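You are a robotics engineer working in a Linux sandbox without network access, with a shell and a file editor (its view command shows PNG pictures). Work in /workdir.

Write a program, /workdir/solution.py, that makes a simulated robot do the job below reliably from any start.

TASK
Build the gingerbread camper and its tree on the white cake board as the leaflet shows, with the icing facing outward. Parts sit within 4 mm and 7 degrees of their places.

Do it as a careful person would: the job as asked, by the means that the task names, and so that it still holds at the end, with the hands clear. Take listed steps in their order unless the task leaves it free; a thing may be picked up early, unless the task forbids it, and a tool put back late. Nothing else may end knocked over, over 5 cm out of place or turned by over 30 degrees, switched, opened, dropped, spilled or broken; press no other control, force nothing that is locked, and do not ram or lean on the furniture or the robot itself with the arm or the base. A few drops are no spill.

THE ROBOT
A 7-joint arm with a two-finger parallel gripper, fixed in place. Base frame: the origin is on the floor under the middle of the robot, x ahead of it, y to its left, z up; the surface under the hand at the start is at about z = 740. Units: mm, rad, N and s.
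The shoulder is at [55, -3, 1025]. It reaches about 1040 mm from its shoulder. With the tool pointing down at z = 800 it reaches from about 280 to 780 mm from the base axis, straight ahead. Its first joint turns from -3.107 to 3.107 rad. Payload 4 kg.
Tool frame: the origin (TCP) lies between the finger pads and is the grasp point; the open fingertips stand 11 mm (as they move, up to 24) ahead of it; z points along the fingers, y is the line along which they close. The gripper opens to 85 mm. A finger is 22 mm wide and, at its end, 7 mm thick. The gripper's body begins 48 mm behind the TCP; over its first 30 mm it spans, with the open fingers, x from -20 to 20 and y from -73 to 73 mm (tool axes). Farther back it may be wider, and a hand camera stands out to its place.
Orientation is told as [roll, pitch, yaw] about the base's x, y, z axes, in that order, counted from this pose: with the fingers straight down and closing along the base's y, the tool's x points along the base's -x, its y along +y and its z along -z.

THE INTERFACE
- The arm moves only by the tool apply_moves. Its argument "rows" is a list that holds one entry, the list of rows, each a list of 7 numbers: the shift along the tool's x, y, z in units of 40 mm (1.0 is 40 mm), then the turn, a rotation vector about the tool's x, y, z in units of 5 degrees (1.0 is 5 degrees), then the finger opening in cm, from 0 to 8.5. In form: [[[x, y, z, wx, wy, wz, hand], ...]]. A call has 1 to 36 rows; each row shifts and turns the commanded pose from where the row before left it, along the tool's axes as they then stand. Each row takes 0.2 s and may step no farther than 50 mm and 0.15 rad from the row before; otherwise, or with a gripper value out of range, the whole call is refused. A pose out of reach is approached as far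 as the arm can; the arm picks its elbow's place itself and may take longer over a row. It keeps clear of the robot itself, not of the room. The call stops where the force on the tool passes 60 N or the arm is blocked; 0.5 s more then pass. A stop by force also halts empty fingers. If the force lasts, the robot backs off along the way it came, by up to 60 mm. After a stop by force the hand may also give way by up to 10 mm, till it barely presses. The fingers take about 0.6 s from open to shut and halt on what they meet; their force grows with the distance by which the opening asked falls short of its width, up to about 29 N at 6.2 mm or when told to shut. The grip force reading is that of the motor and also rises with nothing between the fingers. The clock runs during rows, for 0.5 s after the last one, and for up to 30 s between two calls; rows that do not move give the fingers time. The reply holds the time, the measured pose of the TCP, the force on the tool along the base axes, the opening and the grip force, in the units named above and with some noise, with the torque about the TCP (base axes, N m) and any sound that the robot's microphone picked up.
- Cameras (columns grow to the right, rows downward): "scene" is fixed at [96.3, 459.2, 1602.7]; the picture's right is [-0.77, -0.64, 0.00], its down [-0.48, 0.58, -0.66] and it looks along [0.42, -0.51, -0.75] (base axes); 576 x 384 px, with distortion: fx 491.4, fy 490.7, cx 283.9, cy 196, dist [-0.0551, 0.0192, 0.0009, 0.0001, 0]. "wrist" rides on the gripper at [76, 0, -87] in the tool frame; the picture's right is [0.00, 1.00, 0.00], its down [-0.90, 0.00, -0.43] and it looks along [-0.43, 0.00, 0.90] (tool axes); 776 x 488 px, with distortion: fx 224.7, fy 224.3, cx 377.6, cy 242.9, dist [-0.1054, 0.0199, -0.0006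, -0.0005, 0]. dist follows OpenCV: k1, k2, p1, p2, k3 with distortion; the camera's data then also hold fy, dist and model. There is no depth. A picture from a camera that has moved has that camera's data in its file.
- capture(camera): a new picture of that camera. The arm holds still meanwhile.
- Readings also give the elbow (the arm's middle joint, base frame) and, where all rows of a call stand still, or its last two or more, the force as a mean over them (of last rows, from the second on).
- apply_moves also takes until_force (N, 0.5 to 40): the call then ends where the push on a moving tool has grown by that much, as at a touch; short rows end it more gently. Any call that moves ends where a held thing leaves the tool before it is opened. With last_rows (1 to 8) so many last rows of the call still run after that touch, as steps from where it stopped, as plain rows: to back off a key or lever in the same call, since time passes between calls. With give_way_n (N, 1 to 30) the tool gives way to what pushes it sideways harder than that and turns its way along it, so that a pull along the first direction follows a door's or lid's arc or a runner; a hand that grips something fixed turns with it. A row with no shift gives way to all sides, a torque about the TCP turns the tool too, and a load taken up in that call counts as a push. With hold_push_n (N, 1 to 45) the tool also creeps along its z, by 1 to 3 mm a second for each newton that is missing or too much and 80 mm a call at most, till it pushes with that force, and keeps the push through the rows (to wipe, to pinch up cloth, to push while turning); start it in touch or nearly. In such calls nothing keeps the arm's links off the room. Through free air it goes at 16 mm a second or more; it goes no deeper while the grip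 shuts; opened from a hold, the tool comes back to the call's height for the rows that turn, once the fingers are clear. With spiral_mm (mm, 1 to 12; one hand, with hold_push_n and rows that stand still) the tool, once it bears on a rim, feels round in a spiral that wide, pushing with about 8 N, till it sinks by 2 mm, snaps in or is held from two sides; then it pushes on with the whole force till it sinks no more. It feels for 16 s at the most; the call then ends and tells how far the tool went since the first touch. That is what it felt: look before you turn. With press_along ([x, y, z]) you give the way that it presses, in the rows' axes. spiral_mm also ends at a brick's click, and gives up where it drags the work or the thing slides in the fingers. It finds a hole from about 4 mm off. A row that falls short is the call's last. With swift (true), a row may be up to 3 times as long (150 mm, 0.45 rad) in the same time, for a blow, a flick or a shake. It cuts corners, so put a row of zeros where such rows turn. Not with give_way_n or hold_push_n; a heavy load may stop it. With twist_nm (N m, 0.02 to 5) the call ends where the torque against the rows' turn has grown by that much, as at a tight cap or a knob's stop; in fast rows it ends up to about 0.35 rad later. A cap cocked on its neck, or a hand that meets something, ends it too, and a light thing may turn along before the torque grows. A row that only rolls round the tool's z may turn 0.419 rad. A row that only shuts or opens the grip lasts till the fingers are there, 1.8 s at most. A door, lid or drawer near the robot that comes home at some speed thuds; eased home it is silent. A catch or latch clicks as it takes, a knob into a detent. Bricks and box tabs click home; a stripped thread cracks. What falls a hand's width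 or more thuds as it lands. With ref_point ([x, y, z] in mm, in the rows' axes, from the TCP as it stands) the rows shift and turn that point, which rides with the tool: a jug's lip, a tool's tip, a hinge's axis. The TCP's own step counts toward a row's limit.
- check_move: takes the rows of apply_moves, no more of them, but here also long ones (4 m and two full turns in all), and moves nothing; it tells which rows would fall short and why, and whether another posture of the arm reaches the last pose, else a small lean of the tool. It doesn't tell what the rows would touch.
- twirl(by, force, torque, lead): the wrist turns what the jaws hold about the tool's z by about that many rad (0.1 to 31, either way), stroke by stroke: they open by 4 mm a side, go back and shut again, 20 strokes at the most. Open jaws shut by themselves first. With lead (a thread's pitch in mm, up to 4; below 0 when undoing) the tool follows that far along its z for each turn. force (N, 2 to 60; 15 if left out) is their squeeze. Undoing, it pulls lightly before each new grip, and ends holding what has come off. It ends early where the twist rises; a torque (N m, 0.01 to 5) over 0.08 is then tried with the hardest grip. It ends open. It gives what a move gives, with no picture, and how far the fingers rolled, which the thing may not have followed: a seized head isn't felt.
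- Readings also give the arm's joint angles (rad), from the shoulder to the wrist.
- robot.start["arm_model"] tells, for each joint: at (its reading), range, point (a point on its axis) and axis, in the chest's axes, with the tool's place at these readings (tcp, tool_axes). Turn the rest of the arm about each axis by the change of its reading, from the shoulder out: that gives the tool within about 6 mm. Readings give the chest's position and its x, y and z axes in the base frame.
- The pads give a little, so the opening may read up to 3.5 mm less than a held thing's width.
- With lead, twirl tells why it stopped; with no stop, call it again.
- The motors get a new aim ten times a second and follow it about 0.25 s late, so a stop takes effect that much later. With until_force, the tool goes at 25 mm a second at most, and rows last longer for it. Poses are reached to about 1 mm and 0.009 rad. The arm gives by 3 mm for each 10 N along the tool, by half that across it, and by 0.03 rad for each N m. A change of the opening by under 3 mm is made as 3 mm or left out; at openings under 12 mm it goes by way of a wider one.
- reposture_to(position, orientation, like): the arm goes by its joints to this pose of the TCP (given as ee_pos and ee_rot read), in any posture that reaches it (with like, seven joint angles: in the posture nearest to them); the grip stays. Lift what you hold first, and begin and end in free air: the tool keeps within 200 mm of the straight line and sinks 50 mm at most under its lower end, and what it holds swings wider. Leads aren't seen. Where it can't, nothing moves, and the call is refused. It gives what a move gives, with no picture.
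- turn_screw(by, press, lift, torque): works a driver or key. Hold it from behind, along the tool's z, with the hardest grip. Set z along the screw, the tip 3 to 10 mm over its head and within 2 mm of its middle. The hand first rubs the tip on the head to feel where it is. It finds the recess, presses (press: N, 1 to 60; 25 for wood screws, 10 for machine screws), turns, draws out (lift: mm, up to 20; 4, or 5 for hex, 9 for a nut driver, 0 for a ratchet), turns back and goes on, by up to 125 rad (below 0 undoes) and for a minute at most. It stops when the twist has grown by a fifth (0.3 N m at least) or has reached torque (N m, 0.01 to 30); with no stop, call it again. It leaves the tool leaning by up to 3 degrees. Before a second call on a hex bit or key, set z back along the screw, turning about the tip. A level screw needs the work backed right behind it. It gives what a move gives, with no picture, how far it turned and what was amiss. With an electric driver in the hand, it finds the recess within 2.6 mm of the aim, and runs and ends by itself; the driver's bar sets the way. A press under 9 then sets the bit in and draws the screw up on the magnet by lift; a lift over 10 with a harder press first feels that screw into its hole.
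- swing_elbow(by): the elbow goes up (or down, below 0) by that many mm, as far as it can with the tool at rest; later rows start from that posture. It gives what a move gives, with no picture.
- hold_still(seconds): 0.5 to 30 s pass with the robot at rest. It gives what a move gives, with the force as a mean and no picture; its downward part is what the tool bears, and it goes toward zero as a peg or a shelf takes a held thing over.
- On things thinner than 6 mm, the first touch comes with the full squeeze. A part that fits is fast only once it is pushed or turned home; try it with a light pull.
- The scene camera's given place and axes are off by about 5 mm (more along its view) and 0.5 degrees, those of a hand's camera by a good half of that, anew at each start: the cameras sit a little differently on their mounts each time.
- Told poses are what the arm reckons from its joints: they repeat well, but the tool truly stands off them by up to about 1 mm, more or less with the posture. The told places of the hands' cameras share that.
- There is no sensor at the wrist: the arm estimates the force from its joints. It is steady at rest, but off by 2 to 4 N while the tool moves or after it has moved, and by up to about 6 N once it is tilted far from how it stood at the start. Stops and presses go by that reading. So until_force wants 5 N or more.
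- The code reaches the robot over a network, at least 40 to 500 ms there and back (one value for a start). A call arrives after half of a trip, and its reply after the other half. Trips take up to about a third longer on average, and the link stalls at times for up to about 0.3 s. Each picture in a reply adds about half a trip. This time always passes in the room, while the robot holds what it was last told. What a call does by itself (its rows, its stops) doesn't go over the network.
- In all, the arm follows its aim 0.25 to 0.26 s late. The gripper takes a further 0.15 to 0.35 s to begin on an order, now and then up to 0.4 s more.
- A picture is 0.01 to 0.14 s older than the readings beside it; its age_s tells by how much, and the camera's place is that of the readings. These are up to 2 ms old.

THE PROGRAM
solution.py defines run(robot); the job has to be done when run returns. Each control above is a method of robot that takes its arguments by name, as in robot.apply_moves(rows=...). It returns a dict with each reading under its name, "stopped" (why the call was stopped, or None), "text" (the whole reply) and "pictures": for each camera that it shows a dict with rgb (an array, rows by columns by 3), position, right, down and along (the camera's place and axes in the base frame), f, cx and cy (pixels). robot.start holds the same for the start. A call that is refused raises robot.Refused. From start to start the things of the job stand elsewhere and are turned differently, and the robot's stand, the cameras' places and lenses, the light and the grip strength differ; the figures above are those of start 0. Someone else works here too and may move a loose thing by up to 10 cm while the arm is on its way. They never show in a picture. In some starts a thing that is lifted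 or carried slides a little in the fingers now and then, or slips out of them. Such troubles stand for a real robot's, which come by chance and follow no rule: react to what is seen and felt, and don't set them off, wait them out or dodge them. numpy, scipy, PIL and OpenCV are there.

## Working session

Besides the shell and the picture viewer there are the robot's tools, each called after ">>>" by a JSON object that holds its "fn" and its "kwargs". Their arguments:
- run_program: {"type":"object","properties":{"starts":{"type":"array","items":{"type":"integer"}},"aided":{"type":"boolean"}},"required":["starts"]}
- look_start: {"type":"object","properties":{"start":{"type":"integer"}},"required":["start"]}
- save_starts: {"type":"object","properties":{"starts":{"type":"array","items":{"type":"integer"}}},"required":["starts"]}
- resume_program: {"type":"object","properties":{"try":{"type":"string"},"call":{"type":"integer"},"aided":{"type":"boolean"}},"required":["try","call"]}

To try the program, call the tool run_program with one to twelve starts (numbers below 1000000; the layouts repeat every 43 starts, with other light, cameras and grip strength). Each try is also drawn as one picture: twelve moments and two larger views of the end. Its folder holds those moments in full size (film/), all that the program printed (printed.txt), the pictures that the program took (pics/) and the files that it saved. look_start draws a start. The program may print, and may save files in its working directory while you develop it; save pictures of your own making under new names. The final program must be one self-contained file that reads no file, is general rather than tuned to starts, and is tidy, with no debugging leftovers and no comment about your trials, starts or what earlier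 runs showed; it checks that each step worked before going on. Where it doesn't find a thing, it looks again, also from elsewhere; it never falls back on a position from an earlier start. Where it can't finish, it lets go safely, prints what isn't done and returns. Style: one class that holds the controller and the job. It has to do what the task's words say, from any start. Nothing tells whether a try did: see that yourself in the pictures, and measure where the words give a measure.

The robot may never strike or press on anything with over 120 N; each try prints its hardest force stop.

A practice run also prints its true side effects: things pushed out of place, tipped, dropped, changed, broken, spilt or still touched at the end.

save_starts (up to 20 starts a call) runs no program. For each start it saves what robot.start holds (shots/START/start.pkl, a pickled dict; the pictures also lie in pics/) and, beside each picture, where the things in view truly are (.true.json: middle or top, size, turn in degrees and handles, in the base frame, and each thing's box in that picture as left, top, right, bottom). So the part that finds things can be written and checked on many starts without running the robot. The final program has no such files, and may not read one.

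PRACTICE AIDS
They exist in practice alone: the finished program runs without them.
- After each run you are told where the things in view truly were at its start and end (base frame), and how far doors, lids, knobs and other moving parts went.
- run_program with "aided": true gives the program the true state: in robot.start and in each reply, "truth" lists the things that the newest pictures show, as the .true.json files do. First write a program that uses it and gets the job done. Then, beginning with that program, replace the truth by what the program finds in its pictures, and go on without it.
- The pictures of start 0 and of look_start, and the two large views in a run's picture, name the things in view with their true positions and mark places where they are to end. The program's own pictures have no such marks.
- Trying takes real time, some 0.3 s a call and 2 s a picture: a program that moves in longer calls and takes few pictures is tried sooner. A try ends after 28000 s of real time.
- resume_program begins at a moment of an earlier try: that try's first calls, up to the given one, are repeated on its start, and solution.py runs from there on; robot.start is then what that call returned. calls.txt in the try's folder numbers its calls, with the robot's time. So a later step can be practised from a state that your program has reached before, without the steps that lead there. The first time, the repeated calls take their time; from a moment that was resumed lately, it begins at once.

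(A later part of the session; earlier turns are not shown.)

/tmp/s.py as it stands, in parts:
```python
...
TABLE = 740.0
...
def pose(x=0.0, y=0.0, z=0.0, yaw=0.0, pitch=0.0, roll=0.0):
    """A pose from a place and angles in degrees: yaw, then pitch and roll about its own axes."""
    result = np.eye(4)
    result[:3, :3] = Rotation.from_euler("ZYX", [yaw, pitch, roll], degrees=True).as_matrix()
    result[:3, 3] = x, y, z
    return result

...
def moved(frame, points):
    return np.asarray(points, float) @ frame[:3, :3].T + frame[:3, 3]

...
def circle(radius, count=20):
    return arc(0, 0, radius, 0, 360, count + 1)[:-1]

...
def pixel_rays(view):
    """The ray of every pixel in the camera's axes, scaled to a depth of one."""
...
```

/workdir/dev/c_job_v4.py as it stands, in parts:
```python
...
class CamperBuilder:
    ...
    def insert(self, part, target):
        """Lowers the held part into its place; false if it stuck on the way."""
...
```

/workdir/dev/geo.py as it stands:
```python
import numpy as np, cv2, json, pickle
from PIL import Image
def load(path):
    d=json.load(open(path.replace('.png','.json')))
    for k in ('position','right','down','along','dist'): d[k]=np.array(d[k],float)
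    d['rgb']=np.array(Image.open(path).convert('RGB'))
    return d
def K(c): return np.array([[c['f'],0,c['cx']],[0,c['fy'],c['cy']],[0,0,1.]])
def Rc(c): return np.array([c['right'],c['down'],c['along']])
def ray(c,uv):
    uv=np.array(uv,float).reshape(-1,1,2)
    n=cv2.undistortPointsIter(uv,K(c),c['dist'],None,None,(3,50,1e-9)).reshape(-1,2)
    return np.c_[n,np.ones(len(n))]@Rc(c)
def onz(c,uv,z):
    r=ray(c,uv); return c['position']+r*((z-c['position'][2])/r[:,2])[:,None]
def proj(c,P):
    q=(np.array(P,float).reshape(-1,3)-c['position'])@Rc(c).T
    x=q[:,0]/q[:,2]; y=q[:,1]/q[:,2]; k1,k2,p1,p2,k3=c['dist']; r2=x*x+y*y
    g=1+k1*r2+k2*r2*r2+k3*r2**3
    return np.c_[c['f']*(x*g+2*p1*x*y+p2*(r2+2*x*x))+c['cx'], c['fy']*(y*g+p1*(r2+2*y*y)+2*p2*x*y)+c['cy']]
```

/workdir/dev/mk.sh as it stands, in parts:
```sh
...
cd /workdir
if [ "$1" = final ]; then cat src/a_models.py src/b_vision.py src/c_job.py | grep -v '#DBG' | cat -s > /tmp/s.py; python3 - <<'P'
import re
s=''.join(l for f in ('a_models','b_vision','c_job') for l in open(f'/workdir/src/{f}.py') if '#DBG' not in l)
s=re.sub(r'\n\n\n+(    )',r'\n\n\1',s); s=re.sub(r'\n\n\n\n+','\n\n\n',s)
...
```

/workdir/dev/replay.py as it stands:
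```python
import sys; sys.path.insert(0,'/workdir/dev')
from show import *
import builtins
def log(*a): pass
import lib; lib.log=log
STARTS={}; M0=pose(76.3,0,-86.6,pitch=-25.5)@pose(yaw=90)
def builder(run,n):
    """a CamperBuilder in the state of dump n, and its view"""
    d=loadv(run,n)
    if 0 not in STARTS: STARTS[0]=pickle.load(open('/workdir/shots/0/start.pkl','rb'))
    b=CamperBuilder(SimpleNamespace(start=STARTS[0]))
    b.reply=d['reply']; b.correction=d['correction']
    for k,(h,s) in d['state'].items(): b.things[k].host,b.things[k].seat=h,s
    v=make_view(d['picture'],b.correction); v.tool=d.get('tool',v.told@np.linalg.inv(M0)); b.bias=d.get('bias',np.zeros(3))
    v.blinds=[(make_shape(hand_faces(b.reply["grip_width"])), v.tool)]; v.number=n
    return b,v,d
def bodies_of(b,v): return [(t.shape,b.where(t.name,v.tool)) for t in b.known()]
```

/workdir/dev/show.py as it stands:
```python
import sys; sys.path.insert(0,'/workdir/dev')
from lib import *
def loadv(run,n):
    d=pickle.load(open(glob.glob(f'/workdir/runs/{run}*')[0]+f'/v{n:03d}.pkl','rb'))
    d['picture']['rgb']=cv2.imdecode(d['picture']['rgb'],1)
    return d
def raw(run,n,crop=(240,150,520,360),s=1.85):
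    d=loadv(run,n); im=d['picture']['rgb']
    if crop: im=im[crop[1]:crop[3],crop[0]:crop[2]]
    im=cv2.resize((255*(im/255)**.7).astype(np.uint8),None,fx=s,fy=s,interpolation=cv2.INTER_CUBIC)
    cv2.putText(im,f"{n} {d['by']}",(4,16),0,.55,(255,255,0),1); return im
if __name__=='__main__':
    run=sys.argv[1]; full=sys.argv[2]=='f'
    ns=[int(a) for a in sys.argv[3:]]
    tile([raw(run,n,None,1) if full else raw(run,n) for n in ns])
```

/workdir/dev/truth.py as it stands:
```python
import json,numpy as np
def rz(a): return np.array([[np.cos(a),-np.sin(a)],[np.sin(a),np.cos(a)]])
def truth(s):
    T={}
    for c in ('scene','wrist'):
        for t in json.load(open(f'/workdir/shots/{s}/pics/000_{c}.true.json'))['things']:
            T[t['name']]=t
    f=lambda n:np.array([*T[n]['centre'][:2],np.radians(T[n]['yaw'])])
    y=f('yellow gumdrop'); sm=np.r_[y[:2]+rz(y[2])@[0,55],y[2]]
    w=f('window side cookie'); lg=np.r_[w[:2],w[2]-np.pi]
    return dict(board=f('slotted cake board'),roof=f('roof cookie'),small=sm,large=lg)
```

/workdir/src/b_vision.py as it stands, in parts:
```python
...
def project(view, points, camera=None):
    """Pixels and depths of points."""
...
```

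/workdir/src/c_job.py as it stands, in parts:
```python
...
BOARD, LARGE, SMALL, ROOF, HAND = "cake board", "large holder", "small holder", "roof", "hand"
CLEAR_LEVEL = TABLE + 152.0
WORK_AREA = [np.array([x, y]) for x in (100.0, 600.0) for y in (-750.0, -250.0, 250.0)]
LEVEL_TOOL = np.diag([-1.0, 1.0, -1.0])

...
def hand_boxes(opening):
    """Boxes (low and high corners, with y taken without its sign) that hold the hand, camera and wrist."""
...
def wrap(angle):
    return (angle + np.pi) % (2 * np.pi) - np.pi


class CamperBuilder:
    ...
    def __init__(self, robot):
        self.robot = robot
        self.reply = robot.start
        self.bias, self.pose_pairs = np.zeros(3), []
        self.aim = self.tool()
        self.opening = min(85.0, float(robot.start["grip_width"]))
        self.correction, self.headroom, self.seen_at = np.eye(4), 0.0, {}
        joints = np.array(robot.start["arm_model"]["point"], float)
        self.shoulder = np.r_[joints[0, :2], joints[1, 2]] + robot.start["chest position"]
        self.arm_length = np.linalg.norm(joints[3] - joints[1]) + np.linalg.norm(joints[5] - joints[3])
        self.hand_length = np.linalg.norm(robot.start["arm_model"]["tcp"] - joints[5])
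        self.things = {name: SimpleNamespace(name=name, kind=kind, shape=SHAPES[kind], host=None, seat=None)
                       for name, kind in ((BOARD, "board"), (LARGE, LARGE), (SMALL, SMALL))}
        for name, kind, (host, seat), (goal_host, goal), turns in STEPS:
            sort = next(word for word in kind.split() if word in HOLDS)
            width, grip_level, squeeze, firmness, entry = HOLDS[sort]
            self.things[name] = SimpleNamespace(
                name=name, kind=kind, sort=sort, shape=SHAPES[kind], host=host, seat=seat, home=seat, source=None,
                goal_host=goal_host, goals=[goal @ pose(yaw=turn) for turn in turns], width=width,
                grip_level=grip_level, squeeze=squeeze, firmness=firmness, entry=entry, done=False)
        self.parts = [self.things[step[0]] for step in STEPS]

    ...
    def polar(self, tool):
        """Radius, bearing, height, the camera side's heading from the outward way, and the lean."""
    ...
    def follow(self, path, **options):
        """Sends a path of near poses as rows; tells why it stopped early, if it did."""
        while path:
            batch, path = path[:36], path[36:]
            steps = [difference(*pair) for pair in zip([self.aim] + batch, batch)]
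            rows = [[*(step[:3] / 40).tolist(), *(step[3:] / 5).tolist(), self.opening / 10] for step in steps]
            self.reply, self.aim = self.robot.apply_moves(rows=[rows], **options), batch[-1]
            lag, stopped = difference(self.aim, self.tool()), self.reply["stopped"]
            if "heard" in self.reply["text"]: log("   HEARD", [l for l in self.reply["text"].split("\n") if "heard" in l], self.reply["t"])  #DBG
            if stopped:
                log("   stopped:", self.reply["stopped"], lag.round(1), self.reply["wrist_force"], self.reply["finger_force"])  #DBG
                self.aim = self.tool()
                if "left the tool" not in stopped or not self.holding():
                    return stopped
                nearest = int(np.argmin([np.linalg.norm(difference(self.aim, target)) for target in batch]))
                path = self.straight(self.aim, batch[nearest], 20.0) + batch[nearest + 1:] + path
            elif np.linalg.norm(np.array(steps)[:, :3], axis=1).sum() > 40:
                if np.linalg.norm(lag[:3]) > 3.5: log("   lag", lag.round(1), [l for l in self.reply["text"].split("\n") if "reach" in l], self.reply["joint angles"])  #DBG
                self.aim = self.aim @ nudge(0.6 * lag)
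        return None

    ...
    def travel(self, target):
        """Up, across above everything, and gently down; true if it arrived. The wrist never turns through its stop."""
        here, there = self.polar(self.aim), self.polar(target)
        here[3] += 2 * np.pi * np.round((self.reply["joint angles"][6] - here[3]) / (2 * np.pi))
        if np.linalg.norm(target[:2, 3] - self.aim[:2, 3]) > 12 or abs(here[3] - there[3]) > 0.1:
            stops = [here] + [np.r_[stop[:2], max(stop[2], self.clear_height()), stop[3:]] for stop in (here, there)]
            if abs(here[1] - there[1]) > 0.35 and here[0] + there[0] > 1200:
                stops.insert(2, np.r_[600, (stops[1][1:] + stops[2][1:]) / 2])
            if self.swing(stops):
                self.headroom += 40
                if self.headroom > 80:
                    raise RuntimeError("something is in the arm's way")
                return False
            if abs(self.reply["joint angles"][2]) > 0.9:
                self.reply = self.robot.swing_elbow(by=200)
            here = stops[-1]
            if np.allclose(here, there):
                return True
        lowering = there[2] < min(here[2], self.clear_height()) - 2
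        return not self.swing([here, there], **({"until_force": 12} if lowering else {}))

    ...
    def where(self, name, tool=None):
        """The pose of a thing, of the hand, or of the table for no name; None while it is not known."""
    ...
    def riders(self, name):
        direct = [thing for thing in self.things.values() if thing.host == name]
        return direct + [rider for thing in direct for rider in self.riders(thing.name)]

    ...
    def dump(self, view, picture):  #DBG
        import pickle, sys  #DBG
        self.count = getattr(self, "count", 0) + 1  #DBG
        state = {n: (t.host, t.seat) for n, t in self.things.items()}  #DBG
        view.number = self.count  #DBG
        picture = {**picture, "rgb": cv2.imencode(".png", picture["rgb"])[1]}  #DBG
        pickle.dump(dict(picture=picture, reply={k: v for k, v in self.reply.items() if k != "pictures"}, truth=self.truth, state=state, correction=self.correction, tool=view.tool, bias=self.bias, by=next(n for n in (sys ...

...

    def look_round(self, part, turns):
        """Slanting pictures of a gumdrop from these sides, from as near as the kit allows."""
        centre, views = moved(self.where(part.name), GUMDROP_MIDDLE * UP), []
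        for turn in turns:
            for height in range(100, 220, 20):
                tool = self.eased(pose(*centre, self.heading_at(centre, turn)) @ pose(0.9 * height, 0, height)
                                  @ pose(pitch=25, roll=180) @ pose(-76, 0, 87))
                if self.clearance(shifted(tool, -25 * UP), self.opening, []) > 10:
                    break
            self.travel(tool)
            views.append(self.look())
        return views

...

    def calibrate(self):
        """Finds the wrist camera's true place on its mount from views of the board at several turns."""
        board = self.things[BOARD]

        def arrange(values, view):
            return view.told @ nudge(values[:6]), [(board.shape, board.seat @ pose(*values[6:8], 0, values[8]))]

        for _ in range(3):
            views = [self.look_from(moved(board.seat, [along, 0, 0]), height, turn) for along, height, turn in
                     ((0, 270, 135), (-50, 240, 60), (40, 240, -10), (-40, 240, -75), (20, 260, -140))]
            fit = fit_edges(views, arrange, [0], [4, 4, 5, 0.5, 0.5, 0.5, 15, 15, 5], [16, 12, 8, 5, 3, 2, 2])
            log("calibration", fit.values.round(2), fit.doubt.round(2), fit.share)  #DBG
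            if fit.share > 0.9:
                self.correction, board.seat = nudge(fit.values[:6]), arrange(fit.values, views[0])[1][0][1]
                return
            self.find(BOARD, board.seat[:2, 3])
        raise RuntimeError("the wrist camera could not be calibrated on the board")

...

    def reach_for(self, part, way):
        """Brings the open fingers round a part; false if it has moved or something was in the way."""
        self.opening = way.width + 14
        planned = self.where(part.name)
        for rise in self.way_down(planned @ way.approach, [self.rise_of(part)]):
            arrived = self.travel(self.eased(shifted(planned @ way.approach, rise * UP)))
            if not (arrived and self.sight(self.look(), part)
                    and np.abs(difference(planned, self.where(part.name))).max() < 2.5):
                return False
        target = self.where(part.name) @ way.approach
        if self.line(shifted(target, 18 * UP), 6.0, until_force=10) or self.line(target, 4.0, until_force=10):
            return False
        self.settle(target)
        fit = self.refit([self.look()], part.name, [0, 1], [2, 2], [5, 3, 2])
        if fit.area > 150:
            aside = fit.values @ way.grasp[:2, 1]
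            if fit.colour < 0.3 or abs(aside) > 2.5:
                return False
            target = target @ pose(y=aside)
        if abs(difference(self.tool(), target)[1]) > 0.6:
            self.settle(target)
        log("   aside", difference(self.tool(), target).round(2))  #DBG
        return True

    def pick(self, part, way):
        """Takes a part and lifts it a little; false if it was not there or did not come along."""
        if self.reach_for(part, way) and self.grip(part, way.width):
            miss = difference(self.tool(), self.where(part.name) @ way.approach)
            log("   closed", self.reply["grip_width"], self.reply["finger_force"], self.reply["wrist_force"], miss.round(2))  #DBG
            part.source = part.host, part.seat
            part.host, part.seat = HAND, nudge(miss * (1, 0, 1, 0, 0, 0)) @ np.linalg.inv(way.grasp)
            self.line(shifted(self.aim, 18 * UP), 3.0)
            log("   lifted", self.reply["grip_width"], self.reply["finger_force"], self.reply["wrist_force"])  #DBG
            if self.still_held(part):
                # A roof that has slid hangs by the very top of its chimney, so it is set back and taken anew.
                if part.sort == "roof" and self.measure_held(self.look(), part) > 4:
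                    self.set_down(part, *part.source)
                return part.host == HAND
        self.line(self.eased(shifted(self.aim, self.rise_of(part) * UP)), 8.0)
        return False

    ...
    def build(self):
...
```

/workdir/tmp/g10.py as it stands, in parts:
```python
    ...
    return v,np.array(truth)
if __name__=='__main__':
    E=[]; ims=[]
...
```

```bash
cd /workdir; sed -n 1,262p src/b_vision.py
```

```text
def make_view(picture, correction=np.eye(4)):
    """A picture with its camera's pose; the correction is the camera's true place on its mount."""
    told = np.eye(4)
    told[:3, :3] = Rotation.from_matrix(
        np.array([picture["right"], picture["down"], picture["along"]], float).T).as_matrix()
    told[:3, 3] = picture["position"]
    matrix = np.array([[picture["f"], 0, picture["cx"]],
                       [0, picture.get("fy", picture["f"]), picture["cy"]], [0, 0, 1.0]])
    image = cv2.GaussianBlur(np.asarray(picture["rgb"], np.float32), (0, 0), 0.7)
    return SimpleNamespace(told=told, camera=told @ correction, matrix=matrix, image=image,
                           lens=np.array(picture.get("dist", np.zeros(5)), float), blinds=[], tool=None,
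                           likeness=None)


def project(view, points, camera=None):
    """Pixels and depths of points."""
    camera = view.camera if camera is None else camera
    local = (points - camera[:3, 3]) @ camera[:3, :3]
    sideways = np.linalg.norm(local[..., :2], axis=-1)
    flat = local[..., :2] / np.maximum(local[..., 2], sideways / 3.0 + 1e-6)[..., None]
    x, y = flat[..., 0], flat[..., 1]
    k1, k2, p1, p2, k3 = view.lens
    square = x * x + y * y
    gain = 1 + square * (k1 + square * (k2 + square * k3))
    bent = np.stack([x * gain + 2 * p1 * x * y + p2 * (square + 2 * x * x),
                     y * gain + 2 * p2 * x * y + p1 * (square + 2 * y * y)], axis=-1)
    return bent * np.diag(view.matrix)[:2] + view.matrix[:2, 2], local[..., 2]


def sample(image, pixels, border=0.0):
    pixels = np.asarray(pixels, np.float32)
    return cv2.remap(image, pixels[..., 0], pixels[..., 1], cv2.INTER_LINEAR,
                     borderMode=cv2.BORDER_CONSTANT, borderValue=(border,) * 4)


RAY_TABLES = {}


def pixel_rays(view):
    """The ray of every pixel in the camera's axes, scaled to a depth of one."""
    key = view.matrix.tobytes()
    if key not in RAY_TABLES:
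        rows, columns = view.image.shape[:2]
        grid = np.stack(np.meshgrid(np.arange(columns), np.arange(rows)), axis=-1).astype(np.float32)
        flat = cv2.undistortPointsIter(grid.reshape(-1, 1, 2), view.matrix, view.lens, None, None,
                                       (cv2.TERM_CRITERIA_COUNT, 20, 0))
        RAY_TABLES[key] = np.dstack([flat.reshape(rows, columns, 2), np.ones((rows, columns), np.float32)])
    return RAY_TABLES[key]


def render(view, bodies):
    """What the camera should see of (shape, pose) pairs: per pixel the body, face, colour and depth."""
    rays = pixel_rays(view)
    size = np.array(rays.shape[1::-1])
    depth = np.full(rays.shape[:2], 1e5, np.float32)
    label = np.zeros(rays.shape[:2], np.int32)
    table = [(-1, -1, COLOUR_INDEX["table"], 1.0)]
    for number, (shape, frame) in enumerate(bodies + view.blinds):
        corners = moved(frame, shape.corners)
        pixels, depths = project(view, corners)
        normals = shape.normals @ frame[:3, :3].T
        offsets = ((corners[shape.ends[:-1]] - view.camera[:3, 3]) * normals).sum(axis=1) + shape.layers
        for face in np.flatnonzero(offsets < 0):
            span = slice(shape.ends[face], shape.ends[face + 1])
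            low = np.maximum(np.floor(pixels[span].min(axis=0)), 0).astype(int)
            high = np.minimum(np.ceil(pixels[span].max(axis=0)) + 1, size).astype(int)
            if (high <= low).any() or depths[span].max() < 5:
                continue
            box = np.s_[low[1]:high[1], low[0]:high[0]]
            mask = np.zeros(depth[box].shape, np.uint8)
            cv2.fillPoly(mask, [np.round((pixels[span] - low) * 16).astype(np.int32)], 1, shift=4)
            slope = rays[box] @ (normals[face] @ view.camera[:3, :3]).astype(np.float32)
            here = np.clip(offsets[face] / np.minimum(slope, -1e-4), 1, depths[span].max())
            nearer = (mask > 0) & (here < depth[box])
            depth[box][nearer] = here[nearer]
            label[box][nearer] = len(table)
            table.append((number, face, shape.colours[face], 0.65 + 0.35 * normals[face, 2]))
    body, face, colour, shade = np.array(table).T
    return SimpleNamespace(label=label, depth=depth, body=body.astype(int), face=face.astype(int),
                           colour=colour.astype(int), paint=PALETTE[colour.astype(int)] * shade[:, None])


def outline_of(view, shape, frame):
    """Edge samples for a smooth convex shape, which has no edges but its outline in this view."""
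    pixels = project(view, moved(frame, shape.corners))[0]
    hull = cv2.convexHull(pixels.astype(np.float32), returnPoints=False)[:, 0]
    hull = np.r_[hull, hull[0]]
    ways = np.r_[0, np.linalg.norm(np.diff(pixels[hull], axis=0), axis=1).cumsum()]
    ticks = np.arange(0, ways[-1] + 1e-6, 2.0)
    points = np.stack([np.interp(ticks, ways, column) for column in shape.corners[hull].T], axis=1)
    alongs = np.diff(shape.corners[hull], axis=0)[np.searchsorted(ways[1:-1], ticks)]
    return SimpleNamespace(points=points, alongs=alongs, outwards=points - shape.corners.mean(axis=0),
                           faces=np.full(len(points), -1), layers=np.zeros(1))


def visible_edges(view, drawn, number, shape, frame):
    """The edge samples of one drawn body that show, with the colour step to expect across them."""
    smooth = shape.smooth
    shape = outline_of(view, shape, frame) if smooth else shape
    points = moved(frame, shape.points)
    pixels, depths = project(view, points)
    along = project(view, points + 0.3 * shape.alongs @ frame[:3, :3].T)[0] - pixels
    outwards = shape.outwards @ frame[:3, :3].T
    across = np.c_[-along[:, 1], along[:, 0]] / (np.linalg.norm(along, axis=1, keepdims=True) + 1e-9)
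    across *= np.sign(((project(view, points + 0.3 * outwards)[0] - pixels) * across).sum(axis=1))[:, None]
    size = np.array(drawn.label.shape[::-1])
    keep = (depths > 20) & (pixels > 6).all(axis=1) & (pixels < size - 7).all(axis=1)

    def look_up(layer, distance):
        spot = np.clip(np.round(pixels + distance * across), 0, size - 1).astype(int)
        return layer[spot[:, 1], spot[:, 0]]

    inside, outside = look_up(drawn.label, -1.5), look_up(drawn.label, 2.0)
    keep &= (drawn.body[inside] == number) & ((drawn.face[inside] == shape.faces) | (shape.faces < 0))
    keep &= (drawn.body[outside] == number) | (look_up(drawn.depth, 2.0) > depths - 3)
    for distance in (-3.0, 3.0):
        keep &= drawn.colour[look_up(drawn.label, distance)] != COLOUR_INDEX["hand"]
    sight = view.camera[:3, 3] - points
    behind_rim = (sight * outwards).sum(axis=1) > 0.7 * sight[:, 2]
    keep &= ~(behind_rim & (shape.layers[shape.faces] > 2))
    step = drawn.paint[inside] - drawn.paint[outside]
    if smooth:
        shading = drawn.paint[inside] + drawn.paint[outside]
        step -= shading * ((step * shading).sum(axis=1) / (shading ** 2).sum(axis=1))[:, None]
    keep &= np.linalg.norm(step, axis=1) > 25
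    same_stuff = drawn.colour[inside] == drawn.colour[outside]
    return SimpleNamespace(points=shape.points[keep], across=across[keep], step=step[keep],
                           weight=np.where(same_stuff[keep], 0.5, 1.0))


def find_edges(view, pixels, edges, reach):
    """Searches across each expected edge for its colour step: the offsets in pixels, and which showed."""
    offsets = np.arange(-reach - 1, reach + 1.01, 0.5)
    strength = np.linalg.norm(edges.step, axis=1)
    profile = sample(view.image, pixels[:, None] + offsets[None, :, None] * edges.across[:, None])
    fall = profile[:, :-2] - profile[:, 2:]
    match = (fall * (edges.step / strength[:, None])[:, None]).sum(axis=2)
    score = np.minimum(match, 0.3 * strength[:, None] + 0.1 * match) * (1 - 0.4 * (offsets[1:-1] / reach) ** 2)
    peak = (match[:, 1:-1] >= match[:, :-2]) & (match[:, 1:-1] > match[:, 2:])
    best = np.where(peak, score[:, 1:-1], -1e3).argmax(axis=1) + 1
    rows = np.arange(len(best))
    before, top, after = match[rows, best - 1], match[rows, best], match[rows, best + 1]
    found = peak[rows, best - 1] & (top > np.maximum(2.5, 0.04 * strength))
    return offsets[best + 1] + 0.25 * (before - after) / np.minimum(before - 2 * top + after, -1e-6), found


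def fit_edges(views, arrange, fitted, spread, reaches, start=None):
    """Finds the parameters for which the model's edges meet those in the pictures.

    arrange(parameters, view) gives the camera's pose and the (shape, pose) pairs; fitted tells
    which of them count. spread is how far each parameter is expected to lie from zero, and
    reaches are the search widths in pixels, one for each round. The result's share is the part
    of the edges that were met, and least_share that part for the worst supported freedom.
    """
    spread = np.asarray(spread, float)
    values = np.zeros(len(spread)) if start is None else np.array(start, float)
    groups, drawn_at = [], None

    def pixels_of(parameters):
        arranged = {id(view): arrange(parameters, view) for view in views}
        return [project(view, moved(arranged[id(view)][1][number][1], edges.points), arranged[id(view)][0])[0]
                for view, number, edges in groups]

    for reach in reaches:
        if drawn_at is None or max(np.abs(a - b).max() for a, b in zip(drawn_at, pixels_of(values))) > 1.5:
            groups = []
            for view in views:
                view.camera, bodies = arrange(values, view)
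                drawn = render(view, bodies)
                groups += [(view, number, visible_edges(view, drawn, number, *bodies[number])) for number in fitted]
            groups = [group for group in groups if len(group[2].points)]
            if not groups:
                return SimpleNamespace(values=values, share=0.0, least_share=0.0, count=0, doubt=spread)
            drawn_at = pixels_of(values)
        pixels = pixels_of(values)
        offsets, found = map(np.concatenate, zip(*(
            find_edges(view, spots, edges, reach) for (view, _, edges), spots in zip(groups, pixels))))
        across = np.vstack([edges.across for _, _, edges in groups])
        weight = np.concatenate([edges.weight for _, _, edges in groups])
        pixels = np.vstack(pixels)
        slopes = np.stack([((np.vstack(pixels_of(values + 0.01 * unit)) - pixels) * across).sum(axis=1) / 0.01
                           for unit in np.eye(len(values))], axis=1)
        step, misfit = np.zeros(len(values)), offsets
        for scale in np.geomspace(reach, max(0.5, reach / 6), 8):
            trust = found * weight / (1 + (misfit / scale) ** 2) ** 2
            normal = slopes.T @ (slopes * trust[:, None]) + np.diag(1 / spread ** 2)
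            step = np.linalg.solve(normal, slopes.T @ (trust * offsets) - values / spread ** 2)
            misfit = offsets - slopes @ step
        values = values + step
    for view in views:
        view.camera = arrange(values, view)[0]
    good = found & (np.abs(misfit) < 1.2)
    met, expected = (slopes.T @ (slopes * each[:, None]) + np.eye(len(values)) for each in (good * weight, weight))
    return SimpleNamespace(values=values, share=float((good * weight).sum() / weight.sum()), count=int(good.sum()),
                           least_share=eigh(met, expected)[0][0], doubt=np.sqrt(np.diag(np.linalg.inv(normal))))


def likeness(view):
    """For each kind of surface, a map of how well the pixels' colours suit it, from 0 to 1."""
    def traits(rgb):
        logs = np.log(rgb + 4)
        return np.stack([logs[..., 0] - logs[..., 1], logs[..., 2] - logs[..., 1],
                         np.log(rgb.mean(axis=-1) + 4)], axis=-1)

    if view.likeness is None:
        seen = traits(view.image)
        view.likeness = np.array([1 / (1 + ((((seen - centre) / spread) ** 2).sum(axis=-1) / 7) ** 2)
                                  for centre, spread in zip(traits(PALETTE), PALETTE_SPREAD)])
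    return view.likeness


def agreement(view, bodies, chosen):
    """How well the colours suit the chosen bodies where they should show, and over how many pixels."""
    drawn = render(view, bodies)
    rows, columns = np.nonzero(np.isin(drawn.body, chosen)[drawn.label])
    if not len(rows):
        return 0.0, 0
    colours = drawn.colour[drawn.label[rows, columns]]
    suits = likeness(view)[colours, rows, columns]
    counts = np.bincount(colours)
    return float(np.average(suits, weights=counts[colours] ** -0.5)), len(rows)


def landmarks(eye, bodies, frame):
    """Points of an assembly and of the table round it that show from the eye, and their colours."""
    sight = frame[:3, 3] - eye
    camera = pose(*eye, np.degrees(np.arctan2(sight[1], sight[0])),
                  np.degrees(np.arctan2(np.hypot(*sight[:2]), sight[2])))
    focal = np.floor(np.linalg.norm(sight) / 100) * 40 + 20
    view = SimpleNamespace(camera=camera, matrix=np.array([[focal, 0, 90], [0, focal, 90], [0, 0, 1]]),
                           lens=np.zeros(5), image=np.zeros((181, 181)), blinds=[])
    drawn = render(view, [(shape, frame @ seat) for shape, seat in bodies])
    rays = pixel_rays(view) @ camera[:3, :3].T
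    covered = (drawn.label > 0).astype(np.uint8)
    rim = cv2.dilate(covered, np.ones((13, 13))) > cv2.dilate(covered, np.ones((5, 5)))
    depth = np.where(covered, drawn.depth, (TABLE - eye[2]) / np.minimum(rays[..., 2], -0.05))
    used = rim | (covered > 0)
    points, colours = (eye + rays * depth[..., None])[used], drawn.colour[drawn.label][used]
    chosen = []
    for colour in np.unique(colours):
        group = np.flatnonzero(colours == colour)
        chosen.extend(np.random.default_rng(0).permutation(group)[:int(min(len(group) ** 0.6, 35))])
    return moved(np.linalg.inv(frame), points[chosen]), colours[chosen]


def sweep(view, bodies, level, centre, radius, cell=5.0):
    """The likeliest poses, with their scores, of an assembly that stands at this level near the centre."""
    margin, size = int(260 / cell), int(2 * radius / cell) + 1
    ticks = (np.arange(size + 2 * margin) - margin) * cell - radius
    grid = np.stack(np.meshgrid(ticks, ticks, indexing="ij"), axis=-1) + centre[:2]
    hidden = render(view, []).label > 0
    suits = [cv2.dilate(np.where(hidden, np.float32(0.3), layer), np.ones((2, 2))) for layer in likeness(view)]
    yaws = np.arange(0, 360, 6)
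    scores = np.zeros((len(yaws), size, size), np.float32)
    pixels, maps = {}, {}
    for score, yaw in zip(scores, yaws):
        if yaw % 18 == 0:
            points, colours = landmarks(view.camera[:3, 3], bodies, pose(*centre[:2], level, yaw + 6))
        spots = np.clip(np.round(moved(pose(yaw=yaw), points)[:, :2] / cell).astype(int) + margin, 0, 2 * margin)
        heights = np.round(points[:, 2] / 7.5) * 7.5
```

```bash
cd /workdir; cat dev/lib.py | head -20; cat > dev/mock.py <<'E'
"""Runs the job's motions without physics or vision and measures how near they come to the leaflet."""
import sys, glob, pickle, inspect as ins, numpy as np
sys.path.insert(0,'/workdir')
src=''.join(l for f in ('a_models','b_vision','c_job') for l in open(f'/workdir/src/{f}.py') if '#DBG' not in l)
G={}; exec(compile(src,'sol','exec'),G); globals().update({k:v for k,v in G.items() if not k.startswith('__')})
NAMES={'slotted cake board':BOARD,'large cookie holder':LARGE,'small cookie holder':SMALL,'roof cookie':ROOF}
def layout(run):
    out={}; first=None
    for f in sorted(glob.glob(run+'/v*.pkl'))[:16]:
        d=pickle.load(open(f,'rb')); first=first or d
        for t in d['truth'] or []:
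            if t['name']=='leaflet': out.setdefault('leaflet',pose(*t['centre'][:2],TABLE,t['yaw']))
        for k in NAMES.values():
            if d['state'][k][1] is not None: out.setdefault(k,d['state'][k][1])
    out['chest']=np.array(first['reply']['chest position'])
    return out
def leaf_gap(L,points):
    p=moved(np.linalg.inv(L),points)   # x along width, y depth (front = -y), z up
    tri=np.array([(-96,0),(38,265),(96,0)],float)
    q=p[:,1:]; ds=[]; inside=np.ones(len(q),bool)
    for a,b in zip(tri,np.roll(tri,-1,0)):
        t=np.clip((q-a)@(b-a)/((b-a)@(b-a)),0,1); ds.append(np.linalg.norm(q-a-t[:,None]*(b-a),axis=1))
        inside&=(b-a)[0]*(q-a)[:,1]-(b-a)[1]*(q-a)[:,0]<0
    d=np.min(ds,0); dx=np.abs(p[:,0])-210
    return np.where(inside&(dx<0),-np.minimum(d,-dx),np.hypot(np.where(inside,0,d),np.maximum(dx,0))).min()
def hand_points(opening):
    pts=[]
    for lo,hi in hand_boxes(opening):
        for x in np.linspace(lo[0],hi[0],3):
            for y in (lo[1],hi[1],-lo[1],-hi[1]):
                for z in np.linspace(lo[2],hi[2],int((hi[2]-lo[2])/25)+2): pts.append((x,y,z))
    return np.array(pts)
START=pickle.load(open('/workdir/shots/0/start.pkl','rb'))
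class Mock(CamperBuilder):
    def __init__(s,lay,start=START):
        s.lay=lay; s.rec=[]; s.step='find'
        robot=SimpleNamespace(start=dict(start),Refused=KeyError)
        super().__init__(robot); s.reply=dict(s.reply); s.reply['joint angles']=list(s.reply['joint angles']); s.reply['joint angles'][2]=0; s.hp={}
    def tool(s): return s.aim.copy() if hasattr(s,'aim') else super().tool()
    def follow(s,path,**o):
        st=[f.function for f in ins.stack(0)[1:9]]; why='/'.join(n for n in st if n in('calibrate','find','reach_for','carry','look_round','review','recheck','set_down','pick','travel'))
        key=round(s.opening)
        if key not in s.hp: s.hp[key]=hand_points(key)
        pts=np.vstack([s.hp[key]]+[moved(t.seat,t.shape.corners[::2]) for t in s.riders(HAND)])
        for p in path:
            j=s.reply['joint angles']; j[6]+=wrap(s.polar(p)[3]-j[6]); s.aim=p; s.reply['t']+=0.2
            s.rec.append((leaf_gap(s.lay['leaflet'],moved(p,pts)) if 'leaflet' in s.lay else 999,s.step,why,p))
        s.reply['grip_width']=s.opening
    def look(s): return SimpleNamespace(tool=s.aim)
    def grips_with(s,f): return True
    def refit(s,views,name,freedom,*a,**k):
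        return SimpleNamespace(values=np.zeros(len(freedom)),doubt=np.zeros(len(freedom)),share=1,least_share=1,colour=1,count=200,area=9000,seat=s.things[name].seat)
    def search(s,view,name,*a): return s.lay[name],1.0
    def install(s,part): s.step=part.name; super().install(part)
G['fit_edges']=lambda views,arr,f,spread,r: SimpleNamespace(values=np.zeros(len(spread)),share=1)
Mock.look=lambda s: SimpleNamespace(tool=s.aim,told=s.aim)
def report(m,limit=45):
    best={}
    for g,step,why,p in m.rec:
        if g<limit and g<best.get((step,why),(999,))[0]: best[step,why]=(g,p)
    return '; '.join(f"{k[0]} {k[1]} {v[0]:.0f}" for k,v in sorted(best.items(),key=lambda kv:kv[1][0])[:4])
def layouts():
    try: L=pickle.load(open('/workdir/tmp/layouts.pkl','rb'))
    except Exception: L={}
    for run in sorted(glob.glob('/workdir/runs/0[4-9]*')):
        if run not in L and glob.glob(run+'/v016.pkl'):
            try: L[run]=layout(run)
            except Exception as e: L[run]={}
    pickle.dump(L,open('/workdir/tmp/layouts.pkl','wb'))
    seen={}
    for run,l in L.items():
        if len(l)==6: seen[(int(run.split('start')[1])%43,*(l['leaflet'][:2,3]//8).astype(int).tolist())]=l
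    return dict(sorted(seen.items()))
if __name__=='__main__':
    import io,contextlib
    for key,l in layouts().items():
        m=Mock(l)
        with contextlib.redirect_stdout(io.StringIO()) as o: m.build()
        print(key[0],l['leaflet'][:2,3],f"min {min(r[0] for r in m.rec):.0f} t {m.reply['t']:.0f}",report(m),'' if 'built' in o.getvalue() else o.getvalue(),flush=True)
E
time python dev/mock.py
```

```text
import sys,glob,os
sys.path.insert(0,'/workdir/dev')
import json,pickle
from PIL import Image
for f in sorted(glob.glob('/workdir/src/[a-z]_*.py')): exec(compile(open(f).read(),f,'exec'))
from geo import load
from truth import truth
def overlay(view,bodies,fitted=None,s=2,crop=None):
    d=render(view,bodies); im=cv2.resize((255*(view.image.clip(0,255)/255)**.7).astype(np.uint8),None,fx=s,fy=s,interpolation=cv2.INTER_CUBIC)
    h=cv2.resize((d.colour[d.label]==COLOUR_INDEX['hand']).astype(np.uint8),None,fx=s,fy=s,interpolation=cv2.INTER_NEAREST)
    im[(cv2.dilate(h,np.ones((3,3)))>h)]=(255,0,255)
    for n in (range(len(bodies)) if fitted is None else fitted):
        e=visible_edges(view,d,n,*bodies[n])
        if not len(e.points): continue
        px=project(view,moved(bodies[n][1],e.points))[0]; off,ok=find_edges(view,px,e,3)
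        for p,o,k in zip(px,off,ok):
            q=np.round((p+.5)*s-.5).astype(int); im[q[1]:q[1]+2,q[0]:q[0]+2]=(0,255,255) if k and abs(o)<1.2 else (255,0,0)
    if crop: im=im[crop[1]*s:crop[3]*s,crop[0]*s:crop[2]*s]
    return im
def tile(ims,W=1560,name='a'):
0 [ 787. -144.] min 50 t 288  
1 [ 577. -721.] min 75 t 285  
2 [ 700. -650.] min 48 t 278  
3 [ 602. -522.] min 64 t 294  
4 [793.  -2.] min 36 t 277 rear wall pick 36; rear wall reach_for/pick 45 
5 [ 662. -561.] min 38 t 270 roof pick 38 
6 [ 691. -581.] min 11 t 271 roof travel/carry 11; roof reach_for/pick 37; roof pick 39; roof travel/reach_for/pick 40 
7 [ 663. -598.] min 70 t 286  
8 [ 858. -191.] min 111 t 289  
9 [ 617. -650.] min 87 t 277  
10 [ 497. -622.] min 54 t 287  
11 [ 610. -642.] min 79 t 290  
12 [ 592. -578.] min 63 t 286  
13 [ 647. -656.] min 102 t 300  
13 [ 683. -683.] min 126 t 300  
14 [ 525. -687.] min 65 t 277  
15 [ 579. -496.] min 39 t 284 roof travel/carry 39 
16 [ 769. -210.] min 29 t 273 roof pick 29; roof travel/carry 41; first wheel set_down 44 
17 [ 607. -668.] min 20 t 286 roof pick 20; roof travel/carry 38 
18 [ 658. -702.] min 75 t 292  
19 [ 610. -720.] min 65 t 287  
20 [ 615. -539.] min -32 t 298 roof travel/carry -32; roof travel/reach_for/pick 30; roof pick 42; roof reach_for/pick 44 
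22 [ 691. -581.] min 7 t 301 roof travel/carry 7 
23 [ 599. -688.] min 59 t 279  
23 [ 657. -711.] min 128 t 278  
26 [ 701. -633.] min 69 t 288  
27 [ 683. -711.] min 71 t 312  
real	0m59.726s
user	0m59.234s
sys	0m0.342s
```

```bash
cd /workdir; cat > tmp/lv.py <<'E'
import sys; sys.path.insert(0,'/workdir/dev')
from replay import *
ims=[]
for run,n in [('054_start63',1),('054_start63',3),('054_start63',5),('054_start63',9),('054_start65',1),('054_start65',9),('054_start70',4),('054_start70',9)]:
    b,v,d=builder(run,n)
    im=(255*(v.image.clip(0,255)/255)**.8).astype(np.uint8).copy()
    for t in d['truth']:
        if t['name']=='leaflet':
            L=pose(*t['centre'][:2],TABLE,t['yaw'])
            P=[(x,y,z) for x in (-210,210) for y,z in ((-96,0),(38,265),(96,0))]
            for i,j in ((0,1),(1,2),(2,0),(3,4),(4,5),(5,3),(0,3),(1,4),(2,5)):
                px,dp=project(v,moved(L,np.linspace(P[i],P[j],25)))
                for p,z in zip(px,dp):
                    if z>20: cv2.circle(im,tuple(p.round().astype(int).tolist()),1,(255,0,255),-1)
    ims.append(im)
Image.fromarray(np.vstack([np.hstack(ims[i:i+2]) for i in range(0,8,2)])).save('/workdir/tmp/a.png')
E
python tmp/lv.py; sed -n 262,285p src/b_vision.py; sed -n '/v57 /,/v60 /p' runs/045_start101/log.txt | cut -c1-150
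```

```text
        heights = np.round(points[:, 2] / 7.5) * 7.5
        for colour in np.unique(colours):
            group, total = colours == colour, np.zeros((size, size), np.float32)
            for (i, j), height in zip(spots[group], heights[group]):
                if height not in pixels:
                    pixels[height] = project(view, np.dstack([grid, np.full(grid.shape[:2], level + height)]))[0]
                if (height, colour) not in maps:
                    maps[height, colour] = sample(suits[colour], pixels[height], 0.3)
                total += maps[height, colour][i:i + size, j:j + size]
            score += np.log1p(8 * total / group.sum()) * group.mean()
    found = []
    for _ in range(4):
        k, i, j = np.unravel_index(scores.argmax(), scores.shape)
        found.append((scores[k, i, j], pose(*grid[i + margin, j + margin], level, yaws[k])))
        scores[np.arange(k - 5, k + 6) % len(yaws), max(i - 10, 0):i + 11, max(j - 10, 0):j + 11] = 0
    return found


def silhouette(view, colour, centre):
    """How far the blob of this colour round a gumdrop's centre reaches in each of the WAYS, in pixels."""
    pixel, depth = project(view, centre)
    grid = np.stack(np.meshgrid(*[np.linspace(-22, 22, 89)] * 2), axis=-1)
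    pixels, radii = pixel + grid * view.matrix[0, 0] / depth, np.linalg.norm(grid, axis=-1)
    rgb = sample(view.image, pixels) + 1
   v57 fit roof: [-0.06  0.05] +-[0.06 0.05] share 0.80 n 616 colour 0.69 area 30736 least 0.80
   grip asked 25.55 gap 26.0 force 0.1 [3.2, -1.0, -1.1]
   grip asked 24.20 gap 26.0 force 4.5 [2.6, -0.8, -1.0]
   closed 26.0 4.5 [2.6, -0.8, -1.0] [-0.01  0.11  0.27  0.   -0.11 -0.13]
   lifted 26.0 4.6 [3.1, -1.7, -1.5]
   v58 fit roof: [ 0.09  0.34  0.37 -0.24 -0.13] +-[0.06 0.07 0.12 0.11 0.07] share 0.83 n 602 colour 0.72 area 29228 least 0.74
   v59 fit roof: [-0.03  0.05  5.68  0.05 -0.1 ] +-[0.07 0.07 0.13 0.12 0.08] share 0.85 n 628 colour 0.78 area 27504 least 0.80
   v59 fit cake board: [-0.3  -0.28  0.02] +-[0.09 0.15 0.09] share 0.94 n 253 colour 0.93 area 23998 least 0.88
   v60 fit roof: [-0.08  0.01 -0.08  0.1  -0.  ] +-[0.08 0.07 0.12 0.12 0.08] share 0.86 n 630 colour 0.74 area 27539 least 0.81
```

View /workdir/tmp/a.png

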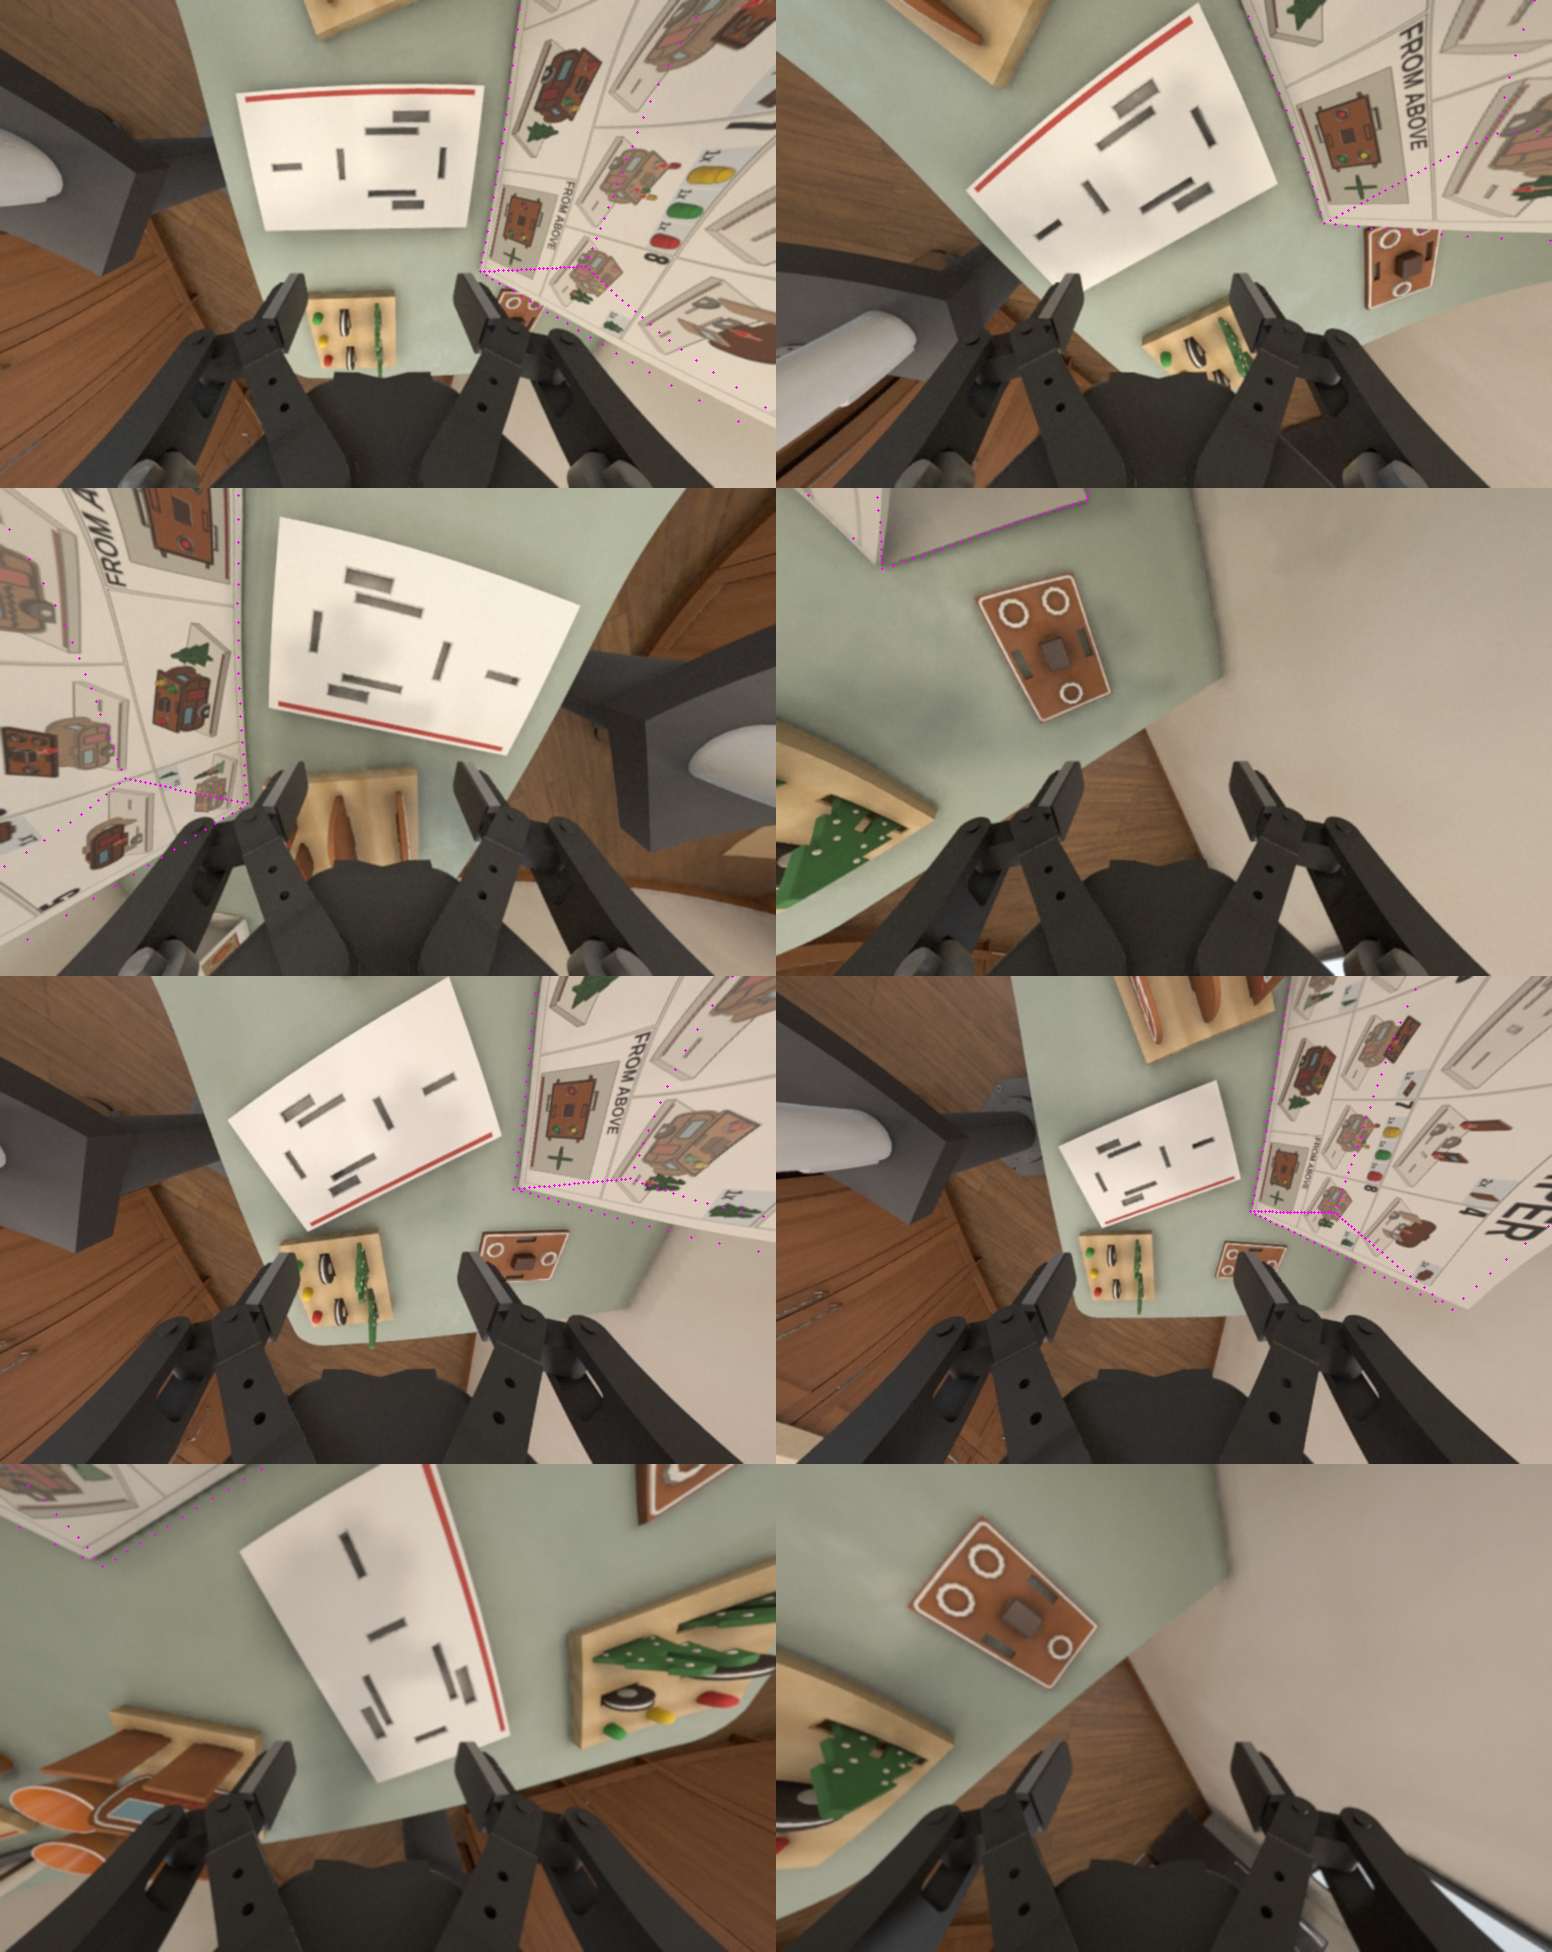

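```bash
cd /workdir; cat > tmp/lv2.py <<'E'
import sys; sys.path.insert(0,'/workdir/dev')
from replay import *
for run,n,px in [('054_start65',9,(692,332)),('054_start65',9,(600,289)),('054_start63',1,(770,420)),('054_start63',1,(600,335))]:
    b,v,d=builder(run,n)
    t=[t for t in d['truth'] if t['name']=='leaflet'][0]
    L=np.linalg.inv(pose(*t['centre'][:2],TABLE,t['yaw']))@v.camera
    r=L[:3,:3]@pixel_rays(v)[px[1],px[0]]; e=L[:3,3]
    print((e+r*(210-e[0])/r[0]).round())
b,v,d=builder('045_start101',57); print([(t['name'],t['centre'],t['yaw']) for t in d['truth'] if t['name'] in('leaflet','roof cookie','slotted cake board')], d['reply']['chest position'])
b,v,d=builder('045_start101',9); print([(t['name'],t['centre'],t['yaw']) for t in d['truth'] if t['name'] in('leaflet','roof cookie','slotted cake board')])
E
python tmp/lv2.py; grep -n "plan roof\|FAILED" runs/045_start101/log.txt
```

```text
[210.  58. 263.]
[210.  22. 185.]
[210.  38. 217.]
[210.  -9. 142.]
[('slotted cake board', [379.0, -303.0, 751.0], -147.0), ('roof cookie', [304.0, -671.0, 751.0], -83.0), ('leaflet', [579.0, -496.0, 873.0], -143.0)] [0.0, 0.1, 1024.9]
[('slotted cake board', [379.0, -303.0, 751.0], -147.0), ('roof cookie', [235.0, -623.0, 751.0], -83.0), ('leaflet', [579.0, -496.0, 873.0], -143.0)]
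103:   plan roof: cost 0.4 cake board heading 0 pitch 0 lean 0 goal 0
106:   PICK FAILED
110:   plan roof: cost 0.4 cake board heading 0 pitch 0 lean 0 goal 0
```

```bash
cd /workdir; cp src/c_job.py dev/c_job_v5.py; python - <<'E'
p='src/c_job.py'
s=open(p).read()
s=s.replace('''            if abs(here[1] - there[1]) > 0.35 and here[0] + there[0] > 1200:
                stops.insert(2, np.r_[600, (stops[1][1:] + stops[2][1:]) / 2])
''','''            # The leaflet stands tall behind the kit, so the hand draws in before it goes far sideways.
            if abs(here[1] - there[1]) * max(here[0], there[0]) > 100:
                stops[2:2] = [np.r_[min(stop[0], SWING_RADIUS), stop[1:]] for stop in stops[1:]]
''')
s=s.replace('''CLEAR_LEVEL = TABLE + 152.0
''','''CLEAR_LEVEL = TABLE + 152.0
SWING_RADIUS = 580.0
''')
open(p,'w').write(s)
E
sed -i 's/(38,265)/(60,265)/' dev/mock.py; python dev/mock.py
```

```text
0 [ 787. -144.] min 50 t 290  
1 [ 577. -721.] min 75 t 294  
2 [ 700. -650.] min 54 t 297  
3 [ 602. -522.] min 64 t 299  
4 [793.  -2.] min 36 t 280 rear wall pick 36 
5 [ 662. -561.] min 38 t 273 roof pick 38 
6 [ 691. -581.] min 38 t 279 roof reach_for/pick 38; roof pick 39; roof travel/reach_for/pick 43; roof travel/carry 43 
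7 [ 663. -598.] min 76 t 298  
8 [ 858. -191.] min 111 t 293  
9 [ 617. -650.] min 99 t 284  
10 [ 497. -622.] min 54 t 292  
11 [ 610. -642.] min 79 t 296  
12 [ 592. -578.] min 63 t 291  
13 [ 647. -656.] min 102 t 315  
13 [ 683. -683.] min 126 t 316  
14 [ 525. -687.] min 65 t 284  
15 [ 579. -496.] min 75 t 287  
16 [ 769. -210.] min 29 t 276 roof pick 29; roof travel/carry 43 
17 [ 607. -668.] min 20 t 296 roof pick 20; roof travel/carry 40 
18 [ 658. -702.] min 75 t 312  
19 [ 610. -720.] min 65 t 302  
20 [ 615. -539.] min 29 t 303 roof travel/carry 29; roof pick 42; roof reach_for/pick 44 
22 [ 691. -581.] min 56 t 313  
23 [ 599. -688.] min 68 t 298  
23 [ 657. -711.] min 128 t 299  
26 [ 701. -633.] min 69 t 298  
27 [ 683. -711.] min 71 t 340  
```

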